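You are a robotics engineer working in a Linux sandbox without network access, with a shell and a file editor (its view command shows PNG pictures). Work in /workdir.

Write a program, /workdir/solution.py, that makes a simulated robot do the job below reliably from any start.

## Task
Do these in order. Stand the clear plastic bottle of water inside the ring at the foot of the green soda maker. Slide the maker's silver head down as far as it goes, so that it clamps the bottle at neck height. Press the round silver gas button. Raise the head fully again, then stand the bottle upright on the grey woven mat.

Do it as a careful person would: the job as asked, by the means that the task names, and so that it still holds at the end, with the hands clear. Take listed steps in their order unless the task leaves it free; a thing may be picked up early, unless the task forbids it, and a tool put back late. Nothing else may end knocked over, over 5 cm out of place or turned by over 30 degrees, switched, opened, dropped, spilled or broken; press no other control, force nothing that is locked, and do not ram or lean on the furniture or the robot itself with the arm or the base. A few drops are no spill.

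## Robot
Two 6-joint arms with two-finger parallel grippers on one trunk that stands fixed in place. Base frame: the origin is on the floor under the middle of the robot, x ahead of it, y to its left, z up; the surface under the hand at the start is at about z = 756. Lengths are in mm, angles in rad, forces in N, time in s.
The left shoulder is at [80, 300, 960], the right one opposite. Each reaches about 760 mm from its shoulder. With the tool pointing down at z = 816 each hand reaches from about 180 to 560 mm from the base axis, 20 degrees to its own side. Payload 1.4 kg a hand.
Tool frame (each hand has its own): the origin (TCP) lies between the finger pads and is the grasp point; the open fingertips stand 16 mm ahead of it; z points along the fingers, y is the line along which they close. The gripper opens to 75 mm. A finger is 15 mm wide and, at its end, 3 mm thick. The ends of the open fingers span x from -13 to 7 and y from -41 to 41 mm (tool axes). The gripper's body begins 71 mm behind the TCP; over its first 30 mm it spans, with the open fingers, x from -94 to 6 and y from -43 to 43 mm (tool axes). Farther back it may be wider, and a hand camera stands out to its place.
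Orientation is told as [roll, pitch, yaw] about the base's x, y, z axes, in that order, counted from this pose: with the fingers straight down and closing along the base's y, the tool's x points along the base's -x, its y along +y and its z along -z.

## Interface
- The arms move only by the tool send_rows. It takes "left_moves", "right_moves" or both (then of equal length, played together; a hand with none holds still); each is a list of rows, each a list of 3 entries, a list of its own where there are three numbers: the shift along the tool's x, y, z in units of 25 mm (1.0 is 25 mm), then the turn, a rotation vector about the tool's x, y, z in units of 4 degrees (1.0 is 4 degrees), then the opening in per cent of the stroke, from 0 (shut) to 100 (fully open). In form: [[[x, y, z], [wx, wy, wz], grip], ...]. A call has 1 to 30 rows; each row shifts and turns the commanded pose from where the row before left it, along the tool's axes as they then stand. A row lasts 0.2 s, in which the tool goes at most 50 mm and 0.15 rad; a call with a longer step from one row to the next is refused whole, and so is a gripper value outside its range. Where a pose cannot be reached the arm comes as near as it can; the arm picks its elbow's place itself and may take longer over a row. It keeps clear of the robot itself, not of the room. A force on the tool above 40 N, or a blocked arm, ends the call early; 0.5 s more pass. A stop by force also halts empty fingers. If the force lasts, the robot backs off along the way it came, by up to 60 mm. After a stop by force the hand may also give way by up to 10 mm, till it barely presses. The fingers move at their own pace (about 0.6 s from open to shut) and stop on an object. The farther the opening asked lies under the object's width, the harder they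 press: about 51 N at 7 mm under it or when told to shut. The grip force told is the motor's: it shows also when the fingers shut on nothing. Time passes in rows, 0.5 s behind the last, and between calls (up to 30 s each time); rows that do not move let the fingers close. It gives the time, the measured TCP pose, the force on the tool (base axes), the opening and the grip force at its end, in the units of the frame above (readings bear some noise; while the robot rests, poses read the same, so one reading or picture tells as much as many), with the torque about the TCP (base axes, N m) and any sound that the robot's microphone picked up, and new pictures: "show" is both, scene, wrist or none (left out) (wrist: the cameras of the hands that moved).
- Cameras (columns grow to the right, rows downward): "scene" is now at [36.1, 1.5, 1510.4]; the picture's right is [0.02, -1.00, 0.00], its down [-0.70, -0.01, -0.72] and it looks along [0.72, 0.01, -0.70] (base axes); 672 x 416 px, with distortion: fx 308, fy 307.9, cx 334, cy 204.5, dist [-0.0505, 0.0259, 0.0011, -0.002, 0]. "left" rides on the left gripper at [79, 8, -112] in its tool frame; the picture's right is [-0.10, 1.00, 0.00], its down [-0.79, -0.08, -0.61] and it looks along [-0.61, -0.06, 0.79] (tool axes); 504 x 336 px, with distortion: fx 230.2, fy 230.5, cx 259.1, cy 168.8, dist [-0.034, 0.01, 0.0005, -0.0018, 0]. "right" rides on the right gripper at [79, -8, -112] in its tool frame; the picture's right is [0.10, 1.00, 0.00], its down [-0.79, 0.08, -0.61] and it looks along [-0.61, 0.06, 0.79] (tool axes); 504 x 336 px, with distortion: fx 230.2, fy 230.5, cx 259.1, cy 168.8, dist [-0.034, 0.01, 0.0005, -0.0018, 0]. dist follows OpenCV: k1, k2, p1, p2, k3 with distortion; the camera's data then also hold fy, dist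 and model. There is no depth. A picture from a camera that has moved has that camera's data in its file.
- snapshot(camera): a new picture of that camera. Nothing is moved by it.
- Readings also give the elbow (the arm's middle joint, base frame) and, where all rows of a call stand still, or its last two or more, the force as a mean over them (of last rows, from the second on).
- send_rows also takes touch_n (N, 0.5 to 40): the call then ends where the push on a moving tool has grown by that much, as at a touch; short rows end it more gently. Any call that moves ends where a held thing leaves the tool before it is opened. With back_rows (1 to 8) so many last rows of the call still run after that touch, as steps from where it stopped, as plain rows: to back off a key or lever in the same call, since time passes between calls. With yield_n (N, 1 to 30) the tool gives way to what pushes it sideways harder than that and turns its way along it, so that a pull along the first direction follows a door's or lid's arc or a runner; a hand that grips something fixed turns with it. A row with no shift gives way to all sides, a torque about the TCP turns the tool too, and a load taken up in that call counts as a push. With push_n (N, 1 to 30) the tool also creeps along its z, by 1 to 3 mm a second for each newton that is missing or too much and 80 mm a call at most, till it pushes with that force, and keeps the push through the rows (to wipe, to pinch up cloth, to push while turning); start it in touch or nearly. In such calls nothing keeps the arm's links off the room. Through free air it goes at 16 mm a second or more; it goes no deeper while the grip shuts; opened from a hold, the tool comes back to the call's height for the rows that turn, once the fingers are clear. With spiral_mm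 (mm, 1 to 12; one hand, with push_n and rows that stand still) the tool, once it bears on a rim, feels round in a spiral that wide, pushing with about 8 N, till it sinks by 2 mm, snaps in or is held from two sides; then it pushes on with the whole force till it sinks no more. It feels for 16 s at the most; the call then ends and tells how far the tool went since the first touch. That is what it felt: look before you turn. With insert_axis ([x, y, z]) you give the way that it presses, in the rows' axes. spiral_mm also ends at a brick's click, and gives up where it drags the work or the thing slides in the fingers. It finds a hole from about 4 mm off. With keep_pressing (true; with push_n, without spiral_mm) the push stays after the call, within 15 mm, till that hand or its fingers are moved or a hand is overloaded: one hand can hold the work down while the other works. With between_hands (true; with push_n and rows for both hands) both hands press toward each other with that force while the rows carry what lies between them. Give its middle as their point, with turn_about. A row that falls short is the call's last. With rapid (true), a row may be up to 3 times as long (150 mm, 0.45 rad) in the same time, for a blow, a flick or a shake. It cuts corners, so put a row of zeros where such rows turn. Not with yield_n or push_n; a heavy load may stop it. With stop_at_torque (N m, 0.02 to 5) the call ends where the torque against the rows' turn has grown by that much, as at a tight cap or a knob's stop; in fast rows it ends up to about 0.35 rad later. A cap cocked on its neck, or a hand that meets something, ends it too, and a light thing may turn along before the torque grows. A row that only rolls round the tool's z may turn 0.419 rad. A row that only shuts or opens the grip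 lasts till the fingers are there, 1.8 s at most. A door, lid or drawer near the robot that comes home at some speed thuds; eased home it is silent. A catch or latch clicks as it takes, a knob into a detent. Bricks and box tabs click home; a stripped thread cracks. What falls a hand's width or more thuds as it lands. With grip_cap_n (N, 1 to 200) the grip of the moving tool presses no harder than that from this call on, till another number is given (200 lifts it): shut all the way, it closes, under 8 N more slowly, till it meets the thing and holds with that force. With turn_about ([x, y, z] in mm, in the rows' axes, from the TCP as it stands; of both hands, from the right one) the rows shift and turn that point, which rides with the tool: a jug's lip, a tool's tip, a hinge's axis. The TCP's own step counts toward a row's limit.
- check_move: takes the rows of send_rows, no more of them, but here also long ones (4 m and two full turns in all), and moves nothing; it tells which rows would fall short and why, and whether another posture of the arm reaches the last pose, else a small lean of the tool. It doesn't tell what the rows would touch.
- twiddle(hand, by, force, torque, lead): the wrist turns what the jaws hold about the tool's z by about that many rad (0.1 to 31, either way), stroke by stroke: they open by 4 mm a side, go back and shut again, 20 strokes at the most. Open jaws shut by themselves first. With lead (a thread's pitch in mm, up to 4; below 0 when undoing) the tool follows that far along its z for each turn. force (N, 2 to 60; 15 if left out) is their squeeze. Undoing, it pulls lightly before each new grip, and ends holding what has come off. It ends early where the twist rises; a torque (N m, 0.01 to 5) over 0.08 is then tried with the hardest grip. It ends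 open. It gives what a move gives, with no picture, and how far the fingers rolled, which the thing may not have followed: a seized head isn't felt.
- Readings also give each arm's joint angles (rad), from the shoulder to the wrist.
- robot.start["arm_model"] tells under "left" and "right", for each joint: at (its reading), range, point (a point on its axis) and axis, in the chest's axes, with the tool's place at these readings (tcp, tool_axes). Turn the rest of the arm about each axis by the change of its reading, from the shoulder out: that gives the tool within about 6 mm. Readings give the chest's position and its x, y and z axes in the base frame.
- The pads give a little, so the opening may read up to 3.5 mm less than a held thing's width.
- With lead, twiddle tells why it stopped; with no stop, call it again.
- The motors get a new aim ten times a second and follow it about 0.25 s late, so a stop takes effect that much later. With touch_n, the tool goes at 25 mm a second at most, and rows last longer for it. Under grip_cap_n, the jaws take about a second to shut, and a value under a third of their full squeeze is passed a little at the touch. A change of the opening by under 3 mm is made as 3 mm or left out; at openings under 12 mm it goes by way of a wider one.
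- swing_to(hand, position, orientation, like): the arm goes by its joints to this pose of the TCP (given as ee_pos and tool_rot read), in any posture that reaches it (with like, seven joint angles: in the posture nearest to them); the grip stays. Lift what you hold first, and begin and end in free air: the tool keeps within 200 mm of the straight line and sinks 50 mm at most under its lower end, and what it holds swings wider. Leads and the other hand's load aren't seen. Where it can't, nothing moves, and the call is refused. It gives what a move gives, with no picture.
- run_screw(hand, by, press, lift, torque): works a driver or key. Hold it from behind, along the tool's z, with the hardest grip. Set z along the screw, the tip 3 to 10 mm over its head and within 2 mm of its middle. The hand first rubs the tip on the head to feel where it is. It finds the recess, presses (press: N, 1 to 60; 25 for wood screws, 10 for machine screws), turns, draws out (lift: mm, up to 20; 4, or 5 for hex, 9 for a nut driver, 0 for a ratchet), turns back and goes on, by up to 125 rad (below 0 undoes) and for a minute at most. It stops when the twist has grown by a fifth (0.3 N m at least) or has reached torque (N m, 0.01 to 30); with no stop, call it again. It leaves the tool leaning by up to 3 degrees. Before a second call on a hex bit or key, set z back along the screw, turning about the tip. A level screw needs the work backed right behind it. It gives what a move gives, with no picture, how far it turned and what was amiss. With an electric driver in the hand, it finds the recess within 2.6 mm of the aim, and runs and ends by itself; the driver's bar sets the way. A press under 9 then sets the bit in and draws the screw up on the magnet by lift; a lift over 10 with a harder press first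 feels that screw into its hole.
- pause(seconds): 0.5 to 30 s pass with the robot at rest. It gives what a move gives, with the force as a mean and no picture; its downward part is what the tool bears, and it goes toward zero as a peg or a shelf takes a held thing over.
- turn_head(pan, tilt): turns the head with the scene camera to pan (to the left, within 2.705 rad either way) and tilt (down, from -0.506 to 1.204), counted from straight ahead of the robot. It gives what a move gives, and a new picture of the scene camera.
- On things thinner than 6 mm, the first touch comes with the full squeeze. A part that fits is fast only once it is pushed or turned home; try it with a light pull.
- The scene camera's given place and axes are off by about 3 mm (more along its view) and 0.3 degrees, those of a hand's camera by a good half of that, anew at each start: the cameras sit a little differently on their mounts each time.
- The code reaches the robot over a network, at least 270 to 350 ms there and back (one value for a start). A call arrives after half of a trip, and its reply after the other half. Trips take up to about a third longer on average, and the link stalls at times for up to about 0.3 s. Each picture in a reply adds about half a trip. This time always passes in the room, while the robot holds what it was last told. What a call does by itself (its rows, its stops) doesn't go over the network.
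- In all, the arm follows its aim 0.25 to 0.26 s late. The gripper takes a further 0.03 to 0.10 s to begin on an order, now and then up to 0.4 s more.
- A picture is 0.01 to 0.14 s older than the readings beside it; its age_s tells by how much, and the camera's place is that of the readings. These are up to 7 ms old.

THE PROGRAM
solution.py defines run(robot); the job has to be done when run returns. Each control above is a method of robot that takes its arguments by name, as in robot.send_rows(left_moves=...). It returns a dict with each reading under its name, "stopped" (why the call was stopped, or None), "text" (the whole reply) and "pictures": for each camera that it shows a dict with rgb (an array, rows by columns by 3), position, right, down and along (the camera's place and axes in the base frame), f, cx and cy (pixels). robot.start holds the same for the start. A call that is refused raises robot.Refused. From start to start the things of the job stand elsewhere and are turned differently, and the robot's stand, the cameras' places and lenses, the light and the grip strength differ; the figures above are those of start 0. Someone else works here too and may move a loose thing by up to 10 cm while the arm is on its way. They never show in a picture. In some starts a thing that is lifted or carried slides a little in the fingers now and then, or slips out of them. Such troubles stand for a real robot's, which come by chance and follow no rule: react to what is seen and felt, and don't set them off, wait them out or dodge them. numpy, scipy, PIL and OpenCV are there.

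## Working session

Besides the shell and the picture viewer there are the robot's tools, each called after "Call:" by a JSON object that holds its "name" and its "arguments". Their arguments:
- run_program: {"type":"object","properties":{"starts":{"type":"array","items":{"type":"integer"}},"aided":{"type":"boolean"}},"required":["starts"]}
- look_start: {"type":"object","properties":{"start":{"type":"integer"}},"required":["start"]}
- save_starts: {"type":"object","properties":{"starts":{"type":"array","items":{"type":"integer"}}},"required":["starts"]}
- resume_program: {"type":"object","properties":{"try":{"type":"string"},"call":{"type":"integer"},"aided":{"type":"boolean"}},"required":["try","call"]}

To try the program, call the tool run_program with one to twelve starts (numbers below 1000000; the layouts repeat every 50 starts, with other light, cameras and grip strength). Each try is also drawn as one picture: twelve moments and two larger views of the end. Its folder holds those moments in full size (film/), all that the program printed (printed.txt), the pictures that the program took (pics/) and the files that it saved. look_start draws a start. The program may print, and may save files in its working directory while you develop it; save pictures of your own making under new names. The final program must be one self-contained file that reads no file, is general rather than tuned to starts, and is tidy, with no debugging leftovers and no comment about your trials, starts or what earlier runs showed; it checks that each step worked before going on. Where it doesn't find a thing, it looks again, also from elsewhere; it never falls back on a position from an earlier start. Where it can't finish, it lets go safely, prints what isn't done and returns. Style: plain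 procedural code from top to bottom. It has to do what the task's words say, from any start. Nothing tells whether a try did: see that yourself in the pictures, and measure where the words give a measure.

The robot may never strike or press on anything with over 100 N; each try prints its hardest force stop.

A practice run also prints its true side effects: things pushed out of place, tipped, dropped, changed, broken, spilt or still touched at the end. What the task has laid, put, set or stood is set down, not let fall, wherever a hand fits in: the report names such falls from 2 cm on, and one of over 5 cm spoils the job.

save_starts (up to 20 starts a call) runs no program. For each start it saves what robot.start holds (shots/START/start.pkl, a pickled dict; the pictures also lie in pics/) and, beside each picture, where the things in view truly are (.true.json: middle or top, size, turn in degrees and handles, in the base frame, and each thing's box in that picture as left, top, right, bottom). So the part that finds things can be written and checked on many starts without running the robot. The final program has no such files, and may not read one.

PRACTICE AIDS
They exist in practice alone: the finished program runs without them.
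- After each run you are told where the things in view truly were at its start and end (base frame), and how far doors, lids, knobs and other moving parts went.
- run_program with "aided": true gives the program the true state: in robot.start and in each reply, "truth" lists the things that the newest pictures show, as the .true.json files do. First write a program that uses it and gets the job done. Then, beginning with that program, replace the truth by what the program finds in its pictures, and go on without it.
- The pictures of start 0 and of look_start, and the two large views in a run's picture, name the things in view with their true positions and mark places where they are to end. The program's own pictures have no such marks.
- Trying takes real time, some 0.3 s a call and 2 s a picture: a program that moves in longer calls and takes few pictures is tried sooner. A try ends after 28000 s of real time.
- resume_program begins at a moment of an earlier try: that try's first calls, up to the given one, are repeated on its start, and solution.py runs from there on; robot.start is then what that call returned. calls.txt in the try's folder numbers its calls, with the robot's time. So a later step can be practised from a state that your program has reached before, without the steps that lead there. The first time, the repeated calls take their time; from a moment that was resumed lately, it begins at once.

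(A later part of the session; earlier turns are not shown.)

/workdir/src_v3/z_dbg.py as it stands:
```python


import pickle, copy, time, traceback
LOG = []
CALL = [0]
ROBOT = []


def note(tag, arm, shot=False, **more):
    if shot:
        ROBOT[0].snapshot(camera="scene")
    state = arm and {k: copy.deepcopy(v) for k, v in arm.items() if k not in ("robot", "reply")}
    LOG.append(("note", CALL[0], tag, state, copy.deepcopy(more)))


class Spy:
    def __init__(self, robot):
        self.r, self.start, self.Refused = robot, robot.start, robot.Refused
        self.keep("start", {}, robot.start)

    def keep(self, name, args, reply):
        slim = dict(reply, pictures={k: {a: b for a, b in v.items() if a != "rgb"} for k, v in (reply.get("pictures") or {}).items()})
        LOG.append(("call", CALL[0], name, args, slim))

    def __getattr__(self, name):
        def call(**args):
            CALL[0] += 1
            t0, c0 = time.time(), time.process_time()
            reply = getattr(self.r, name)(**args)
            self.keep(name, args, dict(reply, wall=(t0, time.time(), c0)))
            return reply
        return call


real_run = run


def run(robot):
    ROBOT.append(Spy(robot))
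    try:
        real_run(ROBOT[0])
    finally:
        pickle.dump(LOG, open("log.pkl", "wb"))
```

```bash
cd /workdir && ls && wc -l src/*.py && cat build.py && cat src/a_head.py
```

```text
build.py
dev
pics
runs
shots
solution.py
src
src_v1
src_v2
src_v3
start0
v
   53 src/a_head.py
  272 src/b_see.py
  255 src/c_arm.py
  570 src/d_job.py
   43 src/z_dbg.py
 1193 total
import sys,re
src=''.join(open(f'/workdir/src/{n}.py').read() for n in ('a_head','b_see','c_arm','d_job'))
src=re.sub(r'(?m)^ *print\(.*#DBG\n','',src)
if 'final' in sys.argv: out=re.sub(r'(?m)^.*#DBG\n','',src)
else: out=src+open('/workdir/src/z_dbg.py').read()
open('/workdir/solution.py','w').write(out)
open('/workdir/dev/sol.py','w').write(re.sub(r'(?m)^.*#DBG\n','',src))
print(len(out.split('\n')),'lines')
"""Fizz a bottle of water in the soda maker, then stand it on the mat.

The head camera finds the maker, the bottle and the mat by fitting outlines to picture edges.
The same fit in a hand's camera tells where that hand truly is, as its readings are off.
Lengths are in mm, angles in rad, forces in N.
"""
import contextlib
import warnings

import cv2
import numpy as np
from scipy.ndimage import gaussian_filter
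from scipy.spatial.transform import Rotation

UP = np.array([0.0, 0.0, 1.0])
DEG = np.pi / 180
RNG = np.random.default_rng(0)
TABLE = 756.5

# The maker in its own frame: origin in the middle of the ring, x toward the column.
# Each part is a rounded block: middle x, half length, half width, corner radius, bottom, top.
FOOT = (53, 115, 65, 42, -20, 0)
COLUMN = (118, 44.5, 50, 28.5, 0, 370)
HEAD = (12.5, 60, 44.5, 30, 286, 329.5)
BUTTON = (118, 19.5, 19.5, 19.4, 370, 377)
HEAD_TRAVEL = 58
SEAT = TABLE - FOOT[4]

# The bottle's wall from the bottom up: height, radius.
BOTTLE = ((5, 39), (150, 39.5), (199, 22), (225, 21.7))
NECK = 211
BOTTLE_WEIGHT = 6.2

# Handling it: the neck sits near the fingertips and leans back, so that the hand passes under the head.
GRIP_AHEAD = 3
LEAN = 4.5 * DEG
HOVER = 14
FOOT_BERTH = 104
TIP_BELOW_TCP = 10

# The arm's six driven joints: their range, their stiffness in N mm per rad, and how far friction
# leaves them behind. Under a load the hand sags by FLEX mm per N more than the motors read.
LOWEST = np.array([-2.58, -1.53, 0.45, -1.53, -1.53, -2.06])
HIGHEST = np.array([2.58, 2.05, 3.05, 1.53, 1.53, 2.06])
STIFFNESS = np.array([80e3, 80e3, 80e3, 11e3, 11e3, 11e3])
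FRICTION = np.array([3, 9, 9, 6, 4, 2]) / 1000
FLEX = 0.65
HARDEST = 36
SHOULDER_OUT, UPPER_ARM, FOREARM, ELBOW_BEND, WRIST = 20, 264, 252.3, 0.24, 73.9
WRIST_TO_TCP = np.array([43.6, 0, 166.6])
FINGERS_DOWN = np.diag([-1.0, 1.0, -1.0])
FOLDED = [-0.35, 1.6, 0.3, 0, 0]
SAFE_HEIGHT = 1115
```

```bash
cd /workdir && cat src/b_see.py
```

```text
# ---------------------------------------------------------------- pictures

def turn_by(vector):
    return Rotation.from_rotvec(vector).as_matrix()


def heading(azimuth):
    return np.array([np.cos(azimuth), np.sin(azimuth), 0.0])


def project(picture, points):
    d = points - picture["position"]
    depth = np.maximum(d @ picture["along"], 1e-3)
    x = np.clip(d @ picture["right"] / depth, -2, 2)
    y = np.clip(d @ picture["down"] / depth, -2, 2)
    k1, k2, p1, p2, k3 = picture["dist"]
    r = x * x + y * y
    s = 1 + r * (k1 + r * (k2 + r * k3))
    u = picture["cx"] + picture["f"] * (x * s + 2 * p1 * x * y + p2 * (r + 2 * x * x))
    v = picture["cy"] + picture["fy"] * (y * s + 2 * p2 * x * y + p1 * (r + 2 * y * y))
    return np.stack([u, v], -1).astype(np.float32)


def values_at(picture, image, points):
    """The image's values at a two-dimensional array of points, zero outside the picture."""
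    return cv2.remap(image.astype(np.float32), project(picture, points), None, cv2.INTER_LINEAR)


def level_grid(z, step):
    """Points that cover the robot's reach at one height."""
    x, y = np.meshgrid(np.arange(100, 900, step), np.arange(-700, 800, step))
    return np.dstack([x, y, np.full(x.shape, z)]).astype(float)


def colours(picture):
    return gaussian_filter(picture["rgb"].astype(np.float32), (0.7, 0.7, 0)).transpose(2, 0, 1)


def saturation(picture):
    rgb = colours(picture)
    return (rgb.max(0) - rgb.min(0)) / (rgb.max(0) + 10)


def edge_field(picture, blur=0.8, glints=1):
    """Edge directions as doubled-angle vectors, near length one however faint the edge is.
    Highlights narrower than glints pixels are left out."""
    red, green, blue = picture["rgb"].astype(np.float32).transpose(2, 0, 1)
    grey = cv2.morphologyEx(gaussian_filter((red + green + blue) / 3, 0.4), cv2.MORPH_OPEN, np.ones((1, glints)))
    field = 0
    for layers in ([grey], [red - green, (red + green) / 2 - blue]):
        slopes = [gaussian_filter(a, blur, (0, 1)) + 1j * gaussian_filter(a, blur, (1, 0)) for a in layers]
        energy = sum(np.abs(s) ** 2 for s in slopes).astype(np.float32)
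        field = field + sum(s * s for s in slopes) / (cv2.dilate(energy, np.ones((3, 3))) + 3 * np.median(energy) + 1e-6)
    return np.dstack([field.real, field.imag]).astype(np.float32) / 2


def fit_outline(picture, field, outline, pivot, spread, samples=4000, kept=120):
    """Shift an outline (rows of point and tangent) and turn it about the pivot till it lies on edges.
    spread holds the likely size of the shift and turn. Returns shift, rotation and score."""
    pixels = project(picture, outline[:, :3])
    outline = outline[((pixels > 0) & (pixels < field.shape[1::-1])).all(1)]
    if len(outline) < 20:
        return np.zeros(3), np.eye(3), 0.0
    along = project(picture, outline[:, :3] + outline[:, 3:]) - project(picture, outline[:, :3])
    doubled = 2 * np.arctan2(along[:, 0], -along[:, 1])
    normals = np.c_[np.cos(doubled), np.sin(doubled)].ravel() / len(outline)

    def scores(tries):
        moves = tries * spread
        points = (outline[:, :3] - pivot) @ turn_by(-moves[:, 3:]) + pivot + moves[:, None, :3]
        return values_at(picture, field, points).reshape(len(tries), -1) @ normals - 0.003 * (tries ** 2).sum(1)

    tries = RNG.normal(size=(samples, 6)) * np.greater(spread, 0)
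    score = np.concatenate([scores(part) for part in np.array_split(tries, samples // 2000 + 1)])
    best = np.argsort(-score)[:kept]
    tries, score = tries[best], score[best]
    for generation in range(60):
        apart = tries[RNG.integers(kept, size=kept)] - tries[RNG.integers(kept, size=kept)]
        if generation < 30:
            step = 0.1 * (RNG.normal(size=tries.shape) * np.greater(spread, 0) + apart)
        else:
            step = tries[np.argsort(-score)[RNG.integers(kept // 10, size=kept)]] - tries + 0.6 * apart
        fresh = tries + step * RNG.random((kept, 1)) ** 0.5
        fresh_score = scores(fresh)
        better = fresh_score > score
        tries[better], score[better] = fresh[better], fresh_score[better]
    move = tries[score.argmax()] * spread
    return move[:3], turn_by(move[3:]), score.max()


# ---------------------------------------------------------------- outlines

def placed(outline, origin, rotation):
    return np.c_[outline[:, :3] @ rotation.T + origin, outline[:, 3:] @ rotation.T]


def block_rim(block, step):
    """Evenly spaced points round a block, with their tangents."""
    middle, length, width, radius = block[:4]
    a = np.linspace(0, 2 * np.pi, 81) + 0.01
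    x = middle + np.sign(np.cos(a)) * (length - radius) + radius * np.cos(a)
    y = np.sign(np.sin(a)) * (width - radius) + radius * np.sin(a)
    way = np.r_[0, np.cumsum(np.hypot(np.diff(x), np.diff(y)))]
    at = np.arange(0, way[-1], step)
    rim, ahead = (np.c_[np.interp(s, way, x), np.interp(s, way, y)] for s in (at, at + 1))
    return rim, ahead - rim


def inside_block(block, points):
    middle, length, width, radius, bottom, top = block
    corner = np.abs(points[..., :2] - [middle, 0]) - [length - radius, width - radius]
    within = np.linalg.norm(np.maximum(corner, 0), axis=-1) < radius - 1
    return within & (points[..., 2] > bottom + 1) & (points[..., 2] < top - 1)


def maker_outline(eye, maker, parts=(FOOT, COLUMN, HEAD, BUTTON), step=7):
    """The edges of these parts of the maker that can be seen from the eye."""
    rotation = turn_by(UP * maker["yaw"])
    eye = (eye - maker["seat"]) @ rotation
    blocks = {block: block for block in (FOOT, COLUMN, BUTTON)}
    blocks[HEAD] = HEAD[:4] + (HEAD[4] - maker["drop"], HEAD[5] - maker["drop"])
    rows = []
    for part in parts:
        middle, bottom, top = blocks[part][0], *blocks[part][4:]
        rim, tangents = block_rim(part, step)
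        for z in (top,) if part in (COLUMN, BUTTON) else (top, bottom):
            rows += [[*point, z, *tangent, 0] for point, tangent in zip(rim, tangents)]
        rim = block_rim(part, 1)[0]
        bearing = np.angle((rim - eye[:2]) @ [1, 1j] / complex(middle - eye[0], -eye[1]))
        for side in (rim[bearing.argmin()], rim[bearing.argmax()]):
            rows += [[*side, z, 0, 0, 1] for z in np.arange(bottom + step / 2, top, step)]
    rows = np.array(rows)
    to_eye = eye - rows[:, :3]
    to_eye /= np.linalg.norm(to_eye, axis=1, keepdims=True)
    rays = rows[:, None, :3] + to_eye[:, None] * np.geomspace(3, 450, 60)[:, None]
    hidden = np.any([inside_block(block, rays).any(1) for block in blocks.values()], 0)
    return placed(rows[~hidden], maker["seat"], rotation)


def bottle_outline(eye, foot, axis=UP, up_to=225, step=4):
    """The bottle's outline as seen from the eye, as far as a height on it."""
    rotation = turn_by(np.cross(UP, axis))
    eye = (eye - foot) @ rotation
    facing, distance = np.arctan2(eye[1], eye[0]), np.hypot(eye[0], eye[1])
    rows = []
    for (z0, r0), (z1, r1) in zip(BOTTLE, BOTTLE[1:]):
        slope = (r1 - r0) / (z1 - z0)
        grazing = (r0 + slope * (eye[2] - z0)) / distance
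        for side in (-1, 1) if abs(grazing) < 1 else ():
            out = heading(facing + side * np.arccos(grazing))
            rows += [[*(out * (r0 + slope * (z - z0)) + UP * z), *(out * slope + UP)]
                     for z in np.arange(z0 + step / 2, z1, step)]
    for (z, radius), span in ((BOTTLE[0], 1.5), (BOTTLE[-1], np.pi)):
        rows += [[*(heading(a) * radius + UP * z), *heading(a + np.pi / 2)]
                 for a in facing + np.linspace(-span, span, int(2.5 * span * radius / step))]
    rows = np.array(rows)
    return placed(rows[rows[:, 2] <= up_to], foot, rotation)


# ---------------------------------------------------------------- finding things with the head camera

def fit_maker(picture, field, maker, reach, parts=(FOOT, COLUMN, HEAD, BUTTON)):
    """The maker's place within about reach of a guess, and the fit's score."""
    outline = maker_outline(picture["position"], maker, parts)
    shift, rotation, score = fit_outline(picture, field, outline, maker["seat"], [reach, reach, 0, 0, 0, reach / 100])
    return dict(maker, seat=maker["seat"] + shift, yaw=maker["yaw"] + np.arctan2(rotation[1, 0], rotation[0, 0])), score


def find_maker(picture, drop):
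    """Start from the near end of each large green patch. None if no patch fits."""
    red, green, blue = colours(picture)
    grid = level_grid(TABLE + 10, 4)
    mask = values_at(picture, (green - np.maximum(red, 0.9 * blue)) / (green + red + 20), grid) > 0.04
    count, labels, stats, _ = cv2.connectedComponentsWithStats(cv2.morphologyEx(mask.astype(np.uint8), cv2.MORPH_OPEN, np.ones((3, 3))))
    field, fits = edge_field(picture), []
    for label in [k for k in range(1, count) if stats[k, cv2.CC_STAT_AREA] > 400]:
        away = grid[labels == label] - picture["position"]
        distance = np.hypot(away[:, 0], away[:, 1])
        front = away[distance < distance.min() + 25].mean(0)
        bearing = np.arctan2(front[1], front[0])
        seat = np.r_[(picture["position"] + front + 50 * heading(bearing))[:2], SEAT]
        for yaw in bearing + np.array([-25, 0, 25]) * DEG:
            fits.append(fit_maker(picture, field, dict(seat=seat, yaw=yaw, drop=drop), 15))
    if not fits:
        return None
    maker, score = fit_maker(picture, field, max(fits, key=lambda fit: fit[1])[0], 4)
    print("maker score", score)  #DBG
    return maker if score > 0.25 else None


def head_drop(picture, maker):
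    """How far the maker's head stands below its highest place."""
    field, fits = edge_field(picture), []
    maker = fit_maker(picture, field, maker, 2, (FOOT, COLUMN, BUTTON))[0]
    for drop in np.linspace(0, HEAD_TRAVEL, 4):
        outline = maker_outline(picture["position"], dict(maker, drop=drop), (HEAD,), 3)
        shift, _, score = fit_outline(picture, field, outline, maker["seat"], [0, 0, 10, 0, 0, 0], 500, 30)
        fits.append((score, drop - shift[2]))
    return max(fits)[1]


def fit_bottle(picture, field, foot, reach, lean=0.0, axis=UP, up_to=225):
    """The bottle's foot and axis near a guess, and the fit's score. The foot's height is taken as known."""
    outline = bottle_outline(picture["position"], foot, axis, up_to)
    shift, rotation, score = fit_outline(picture, field, outline, foot, [reach, reach, 0, lean, lean, 0], 3000, 60)
    return foot + shift, rotation @ axis, score


def on_table(picture, grid):
    """Which points of a level grid lie within the red tablecloth."""
    red, green, blue = colours(picture)
    cloth = values_at(picture, (red > 1.4 * green + 10) & (blue > 0.9 * green), grid) > 0.5
    cloth = cv2.morphologyEx(cloth.astype(np.uint8), cv2.MORPH_OPEN, np.ones((5, 5)))
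    if cloth.any():
        cloth = cv2.fillConvexPoly(cloth, cv2.convexHull(cv2.findNonZero(cloth)), 1)
    return cloth > 0


def weave(picture, blur):
    """How much fine texture the picture shows."""
    grey = picture["rgb"].astype(np.float32).mean(2)
    return gaussian_filter(np.abs(gaussian_filter(grey, 0.7) - gaussian_filter(grey, 2)) / (grey + 20), blur)


def veil(picture, feet):
    """How far colour and weave are washed out within a bottle's shape at each of these places."""
    vivid = np.minimum(np.maximum(saturation(picture) / 0.45, weave(picture, 1.3) / 0.03), 1)
    away = (feet - picture["position"]) * [1, 1, 0]
    away /= np.linalg.norm(away, axis=2, keepdims=True)
    across = np.cross(UP, away)
    inside = [feet + UP * z + across * w for z in (0, 50, 100, 150) for w in (-25, 0, 25)]
    outside = [feet + UP * z + across * w for z in (0, 50, 100, 150) for w in (-54, 54)] + [feet - away * 58] * 3
    inside, outside = (np.mean([values_at(picture, vivid, points) for points in side], 0) for side in (inside, outside))
    return outside - inside


def find_bottle(picture, near=None):
    """Where the bottle stands on the table: a washed-out shape with its outline. None if nowhere.
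    Against the weave the outline is faint, which will do near a place where the bottle is expected."""
    grid = level_grid(TABLE, 6)
    in_view = np.ones(picture["rgb"].shape[:2])
    likely = on_table(picture, grid) & (values_at(picture, in_view, grid + UP * NECK) > 0.5)
    if near is not None:
        likely &= np.linalg.norm((grid - near)[..., :2], axis=2) < 160
    washed = veil(picture, grid) * likely
    peaks = (washed == cv2.dilate(washed, np.ones((9, 9)))) & (washed > 0.1)
    field, fits = edge_field(picture), []
    for guess in grid[peaks][np.argsort(-washed[peaks])[:8]]:
        foot, _, score = fit_bottle(picture, field, guess, 12)
        fits.append((score + 0.4 * veil(picture, foot[None, None]).item(), score, foot))
    print("bottle scores", [(round(float(f[0]), 2), round(float(f[1]), 2)) for f in sorted(fits, key=lambda f: -f[0])[:3]])  #DBG
    merit, score, foot = max(fits, key=lambda fit: fit[0], default=(0, 0, None))
    return foot if score > 0.33 or (near is not None and merit > 0.33) else None


def woven(picture):
    """Where the picture shows grey weave."""
    return (saturation(picture) < 0.25) & (weave(picture, 2.5) > 0.012)


def find_mat(picture):
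    """Points on the woven patch within the tablecloth, and how far each lies from its edge. None if there is none."""
    grid = level_grid(TABLE + 3, 4)
    mask = (values_at(picture, woven(picture), grid) > 0.5) & on_table(picture, grid)
    mask = cv2.morphologyEx(mask.astype(np.uint8), cv2.MORPH_CLOSE, np.ones((3, 3)))
    depth = 4 * cv2.distanceTransform(np.pad(mask, 1), cv2.DIST_L2, 5)[1:-1, 1:-1]
    if depth.max() < 65:
        return None
    labels = cv2.connectedComponents((depth > 55).astype(np.uint8))[1]
    inner = labels == labels.flat[depth.argmax()]
    return grid[inner], depth[inner]
```

```bash
cd /workdir && cat src/c_arm.py
```

```text
# ---------------------------------------------------------------- the arm's geometry

def aim(azimuth, dip=0.0, roll=0.0):
    """The tool's axes with the fingers along an azimuth, dipped below the level and rolled."""
    return turn_by(UP * azimuth) @ turn_by([0, dip - np.pi / 2, 0]) @ FINGERS_DOWN @ turn_by(UP * roll)


def azimuth_of(rotation):
    return np.arctan2(rotation[1, 2], rotation[0, 2])


def turn_between(first, second):
    return Rotation.from_matrix(first.T @ second).as_rotvec()


def pose_at(arm, joints):
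    out = heading(joints[0])
    side = np.cross(UP, out)
    upper, fore, link = (out * np.sin(a) + UP * np.cos(a) for a in np.cumsum(joints[1:4]) - [0, ELBOW_BEND, 0])
    z = link * np.cos(joints[4]) + side * np.sin(joints[4])
    x = turn_by(z * joints[5]) @ np.cross(side, link)
    rotation = np.c_[x, np.cross(z, x), z]
    wrist = arm["shoulder"] + SHOULDER_OUT * out + UPPER_ARM * upper + FOREARM * fore + WRIST * link
    return wrist + rotation @ WRIST_TO_TCP, rotation


def joints_for(arm, position, rotation):
    x, _, z = rotation.T
    wrist = position - rotation @ WRIST_TO_TCP - arm["shoulder"]
    swing = np.arctan2(wrist[1], wrist[0])
    out = heading(swing)
    side = np.cross(UP, out)
    link = z - side * (z @ side)
    link /= np.linalg.norm(link)
    ahead, above = (wrist - WRIST * link) @ out - SHOULDER_OUT, (wrist - WRIST * link)[2]
    bend = np.arccos(np.clip((ahead ** 2 + above ** 2 - UPPER_ARM ** 2 - FOREARM ** 2) / (2 * UPPER_ARM * FOREARM), -1, 1))
    lean = np.arctan2(ahead, above) - np.arctan2(FOREARM * np.sin(bend), UPPER_ARM + FOREARM * np.cos(bend))
    pitch = (np.arctan2(link @ out, link[2]) - lean - bend - ELBOW_BEND + np.pi) % (2 * np.pi) - np.pi
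    unrolled = np.cross(side, link)
    roll = np.arctan2(np.cross(unrolled, x) @ z, unrolled @ x)
    return np.array([swing, lean, bend + ELBOW_BEND, pitch, np.arcsin(np.clip(z @ side, -1, 1)), roll])


def per_newton(arm, joints):
    """What the soft joints must be told on top, for the tool to push upward with one newton."""
    heights = np.array([pose_at(arm, joints + step)[0][2] for step in 1e-4 * np.eye(6)])
    return (heights - pose_at(arm, joints)[0][2]) / 1e-4 / STIFFNESS


def read_pose(arm):
    reply, hand = arm["reply"], arm["hand"]
    return np.array(reply[hand + "_ee_pos"]), Rotation.from_euler("xyz", reply[hand + "_tool_rot"]).as_matrix() @ FINGERS_DOWN


def corrected(arm, pose):
    """Where the tool truly is when the motors read this pose."""
    return pose[0] + arm["shift"] - UP * FLEX * arm["load"], arm["turn"] @ pose[1]


def true_pose(arm):
    return corrected(arm, read_pose(arm))


def wanted_pose(arm):
    return corrected(arm, pose_at(arm, arm["want"]))


def joints_to_reach(arm, position, rotation, load=0.0):
    return joints_for(arm, position - arm["shift"] + UP * FLEX * load, arm["turn"].T @ rotation)


def strain(arm, position, rotation, load=0.0, shove=0.0):
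    """Zero for an easy pose. It grows toward the ends of the joints' range, and where a lasting load or
    a brief shove makes the arm trail its command so far that the robot would take it for blocked."""
    joints = joints_to_reach(arm, position, rotation)
    told = joints + (load + shove) * per_newton(arm, joints) if load or shove else joints
    reached = pose_at(arm, joints)[0]
    room = np.minimum([joints, told] - LOWEST, HIGHEST - [joints, told]).min()
    missed = np.linalg.norm(reached + arm["shift"] - position)
    trail = np.linalg.norm(pose_at(arm, told)[0] - reached) if load else 0
    blocked = max(0, trail - 52) / 5 + max(0, trail - 64) + 100 * max(0, abs(told - joints)[1] - 0.16)
    return 30 * max(0, 0.15 - room) + missed / 10 + blocked


# ---------------------------------------------------------------- moving

def new_arm(robot, hand, side):
    arm = dict(robot=robot, hand=hand, side=side, reply=robot.start, grip=100,
               shoulder=np.array(robot.start["chest position"]) + [60, -300 * side, 0],
               shift=np.zeros(3), turn=np.eye(3), sighted=False, parked=False, clicked=False, hold=None)
    start_from(arm, joints_for(arm, *read_pose(arm)))
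    return arm


def start_from(arm, joints):
    arm.update(want=joints, sent=joints, load=0.0, trim=np.zeros(6), drag=np.zeros(6))


def swing(arm, joints):
    """Go to these joint angles outright, so that the robot's command and the one kept here agree."""
    position, rotation = pose_at(arm, joints)
    with warnings.catch_warnings():
        warnings.simplefilter("ignore")
        angles = Rotation.from_matrix(rotation @ FINGERS_DOWN).as_euler("xyz")
    arm["reply"] = arm["robot"].swing_to(hand=arm["hand"], position=position.tolist(), orientation=angles.tolist())
    start_from(arm, joints)


def rows_between(arm, first, last):
    for count in range(1, 200):
        poses = [pose_at(arm, joints) for joints in np.linspace(first, last, count + 1)]
        steps = [((b[0] - a[0]) @ a[1], turn_between(a[1], b[1])) for a, b in zip(poses, poses[1:])]
        if all(np.linalg.norm(shift) < 48 and np.linalg.norm(turn) < 0.145 for shift, turn in steps):
            break
    return [[(shift / 25).tolist(), (turn / (4 * DEG)).tolist(), arm["grip"]] for shift, turn in steps]


def play(*parts):
    """Command one arm or both, each given with a list of joint angles, a row each.
    Raises RuntimeError if the robot stops."""
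    rows = {}
    for arm, path in parts:
        path = np.clip([arm["sent"], *path], LOWEST, HIGHEST)
        rows[arm["hand"]] = [row for first, last in zip(path, path[1:]) for row in rows_between(arm, first, last)]
        arm.update(sent=path[-1], parked=False)
    count = max(map(len, rows.values()))
    for arm, _ in parts:
        rows[arm["hand"]] += [[[0, 0, 0], [0, 0, 0], arm["grip"]]] * (count - len(rows[arm["hand"]]))
    for k in range(0, count, 30):
        reply = parts[0][0]["robot"].send_rows(**{hand + "_moves": rows[hand][k:k + 30] for hand in rows}, show="none")
        for arm, _ in parts:
            arm.update(reply=reply, clicked=arm["clicked"] or "heard: click" in reply["text"])
            note("play", arm)  #DBG
            if reply["stopped"]:
                start_from(arm, joints_for(arm, *read_pose(arm)))
        if reply["stopped"]:
            raise RuntimeError(reply["stopped"])


def follow(arm, poses, load=None, trim=None):
    """Lead the tool through true poses while the load it is to bear and the joints' trim change evenly.
    Each joint is led by its friction. Where the wrist can't bend up far enough, the fingers dip."""
    loads = np.linspace(arm["load"], arm["load"] if load is None else load, len(poses) + 1)[1:]
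    trims = np.linspace(arm["trim"], arm["trim"] if trim is None else trim, len(poses) + 1)[1:]
    path = []
    for (position, rotation), load, trim in zip(poses, loads, trims):
        across = np.cross(UP, rotation[:, 2])
        for dip in np.arange(0, 30) * DEG:
            want = joints_to_reach(arm, position, turn_by(across * dip) @ rotation, load)
            drag = np.clip(arm["drag"] + 3 * (want - arm["want"]), -FRICTION, FRICTION)
            told = want + load * per_newton(arm, want) + trim + drag
            if told[3] > LOWEST[3]:
                break
        arm.update(want=want, load=load, trim=trim, drag=drag)
        path.append(told)
    play((arm, path))


def move(arm, position, rotation=None, load=None, step=30):
    """Go straight to a true pose. The trim fits one place only, so it fades on a long way."""
    start, start_rotation = wanted_pose(arm)
    turn = np.zeros(3) if rotation is None else turn_between(start_rotation, rotation)
    way = np.linalg.norm(position - start)
    change = 0 if load is None else abs(load - arm["load"])
    count = int(max(way / step, np.linalg.norm(turn) / 0.12, change / 1.2)) + 2
    poses = [(start + (position - start) * s, start_rotation @ turn_by(turn * s)) for s in np.linspace(0, 1, count + 1)[1:]]
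    follow(arm, poses, load, arm["trim"] * (way < 45 and change == 0))


def settle(arm, within=1.5):
    """Trim out what friction and load keep the joints short of their aim."""
    for _ in range(3):
        (position, rotation), (goal, goal_rotation) = read_pose(arm), pose_at(arm, arm["want"])
        if np.linalg.norm(position - goal) < within and np.linalg.norm(turn_between(rotation, goal_rotation)) < within * 0.7 * DEG:
            return
        short = arm["want"] - joints_for(arm, position, rotation)
        arm["drag"] = np.clip(arm["drag"] + 1.5 * short, -FRICTION, FRICTION)
        follow(arm, [wanted_pose(arm)] * 2, trim=np.clip(arm["trim"] + 0.7 * short, -0.04, 0.04))


def set_grip(arm, grip):
    if grip != arm["grip"]:
        arm["grip"] = grip
        play((arm, [arm["sent"]] * 3))


def push(arm, direction, travel, force, helpers=()):
    """Push straight up (1) or down (-1) from about touching, a little harder each time, while a helper bears down.
    Tells whether it came to an end within the travel: a click, or a stop that the hardest push doesn't move.
    The robot cuts a hard push short, so a stroke may take several."""
    position, rotation = wanted_pose(arm)
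    start = height = position[2]
    rests = [(helper, helper["want"] + helper["trim"], per_newton(helper, helper["want"])) for helper in helpers]
    for _ in range(16):
        arm["want"] = joints_to_reach(arm, np.r_[position[:2], height], rotation)
        ramp = np.linspace(2.5, force, int(force / 5) + 2)
        loads = np.r_[ramp[1:], [force] * 4, ramp[-2::-1]]
        with contextlib.suppress(RuntimeError):
            play((arm, arm["want"] + arm["trim"] + np.outer(direction * loads, per_newton(arm, arm["want"]))),
                 *[(helper, rest - np.outer(1 + 0.55 * loads, upward)) for helper, rest, upward in rests])
        height, before = true_pose(arm)[0][2], height
        gone, gained = direction * (height - start), direction * (height - before)
        note("push", arm, force=force, gone=gone, clicked=arm["clicked"], stop=arm["reply"]["stopped"], hp=[true_pose(h)[0] for h in helpers])  #DBG
        if arm["clicked"] or (force == HARDEST and gained < 1):
            return True
        if gone > travel + 15:
            break
        force = min(force + 3 * (gained < 15), HARDEST)
    return False


def park(arm):
    """Fold the arm high up and turn it to its own side, out of the picture."""
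    if arm["parked"]:
        return
    if read_pose(arm)[0][2] < 1050:
        play((arm, [arm["sent"] - [0, 0.7, 0, 0, 0, 0]]))
    play((arm, [np.r_[arm["sent"][0], FOLDED]]))
    swing(arm, np.r_[-0.8 * arm["side"], FOLDED])
    arm["parked"] = True


def overhead(position, rotation):
    """The pose at the safe height over a pose. The fingers dip little there, or it would be out of reach."""
    excess = max(0, -np.arcsin(rotation[2, 2]) - 12 * DEG)
    return np.r_[position[:2], max(position[2], SAFE_HEIGHT)], turn_by(excess * heading(azimuth_of(rotation) - np.pi / 2)) @ rotation


def travel(arms, arm, position, rotation):
    """Bring a hand over a pose at the safe height, with the other of these arms parked."""
    for other in arms:
        if other is not arm:
            park(other)
    above, rotation = overhead(position, rotation)
    if arm["parked"]:
        arm["want"] = joints_to_reach(arm, above, rotation)
        play((arm, [np.r_[arm["want"][0], FOLDED], arm["want"]]))
    else:
        here, here_rotation = wanted_pose(arm)
        move(arm, *overhead(np.r_[here[:2], max(here[2], above[2])], here_rotation))
        move(arm, above, rotation)


def withdraw(arm, distance):
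    """Draw the hand back, then up, and park it."""
    back_off(arm, distance)
    move(arm, *overhead(*wanted_pose(arm)))
    park(arm)


def back_off(arm, distance):
    position, rotation = wanted_pose(arm)
    move(arm, position - distance * heading(azimuth_of(rotation)), load=0.0, step=15)
```

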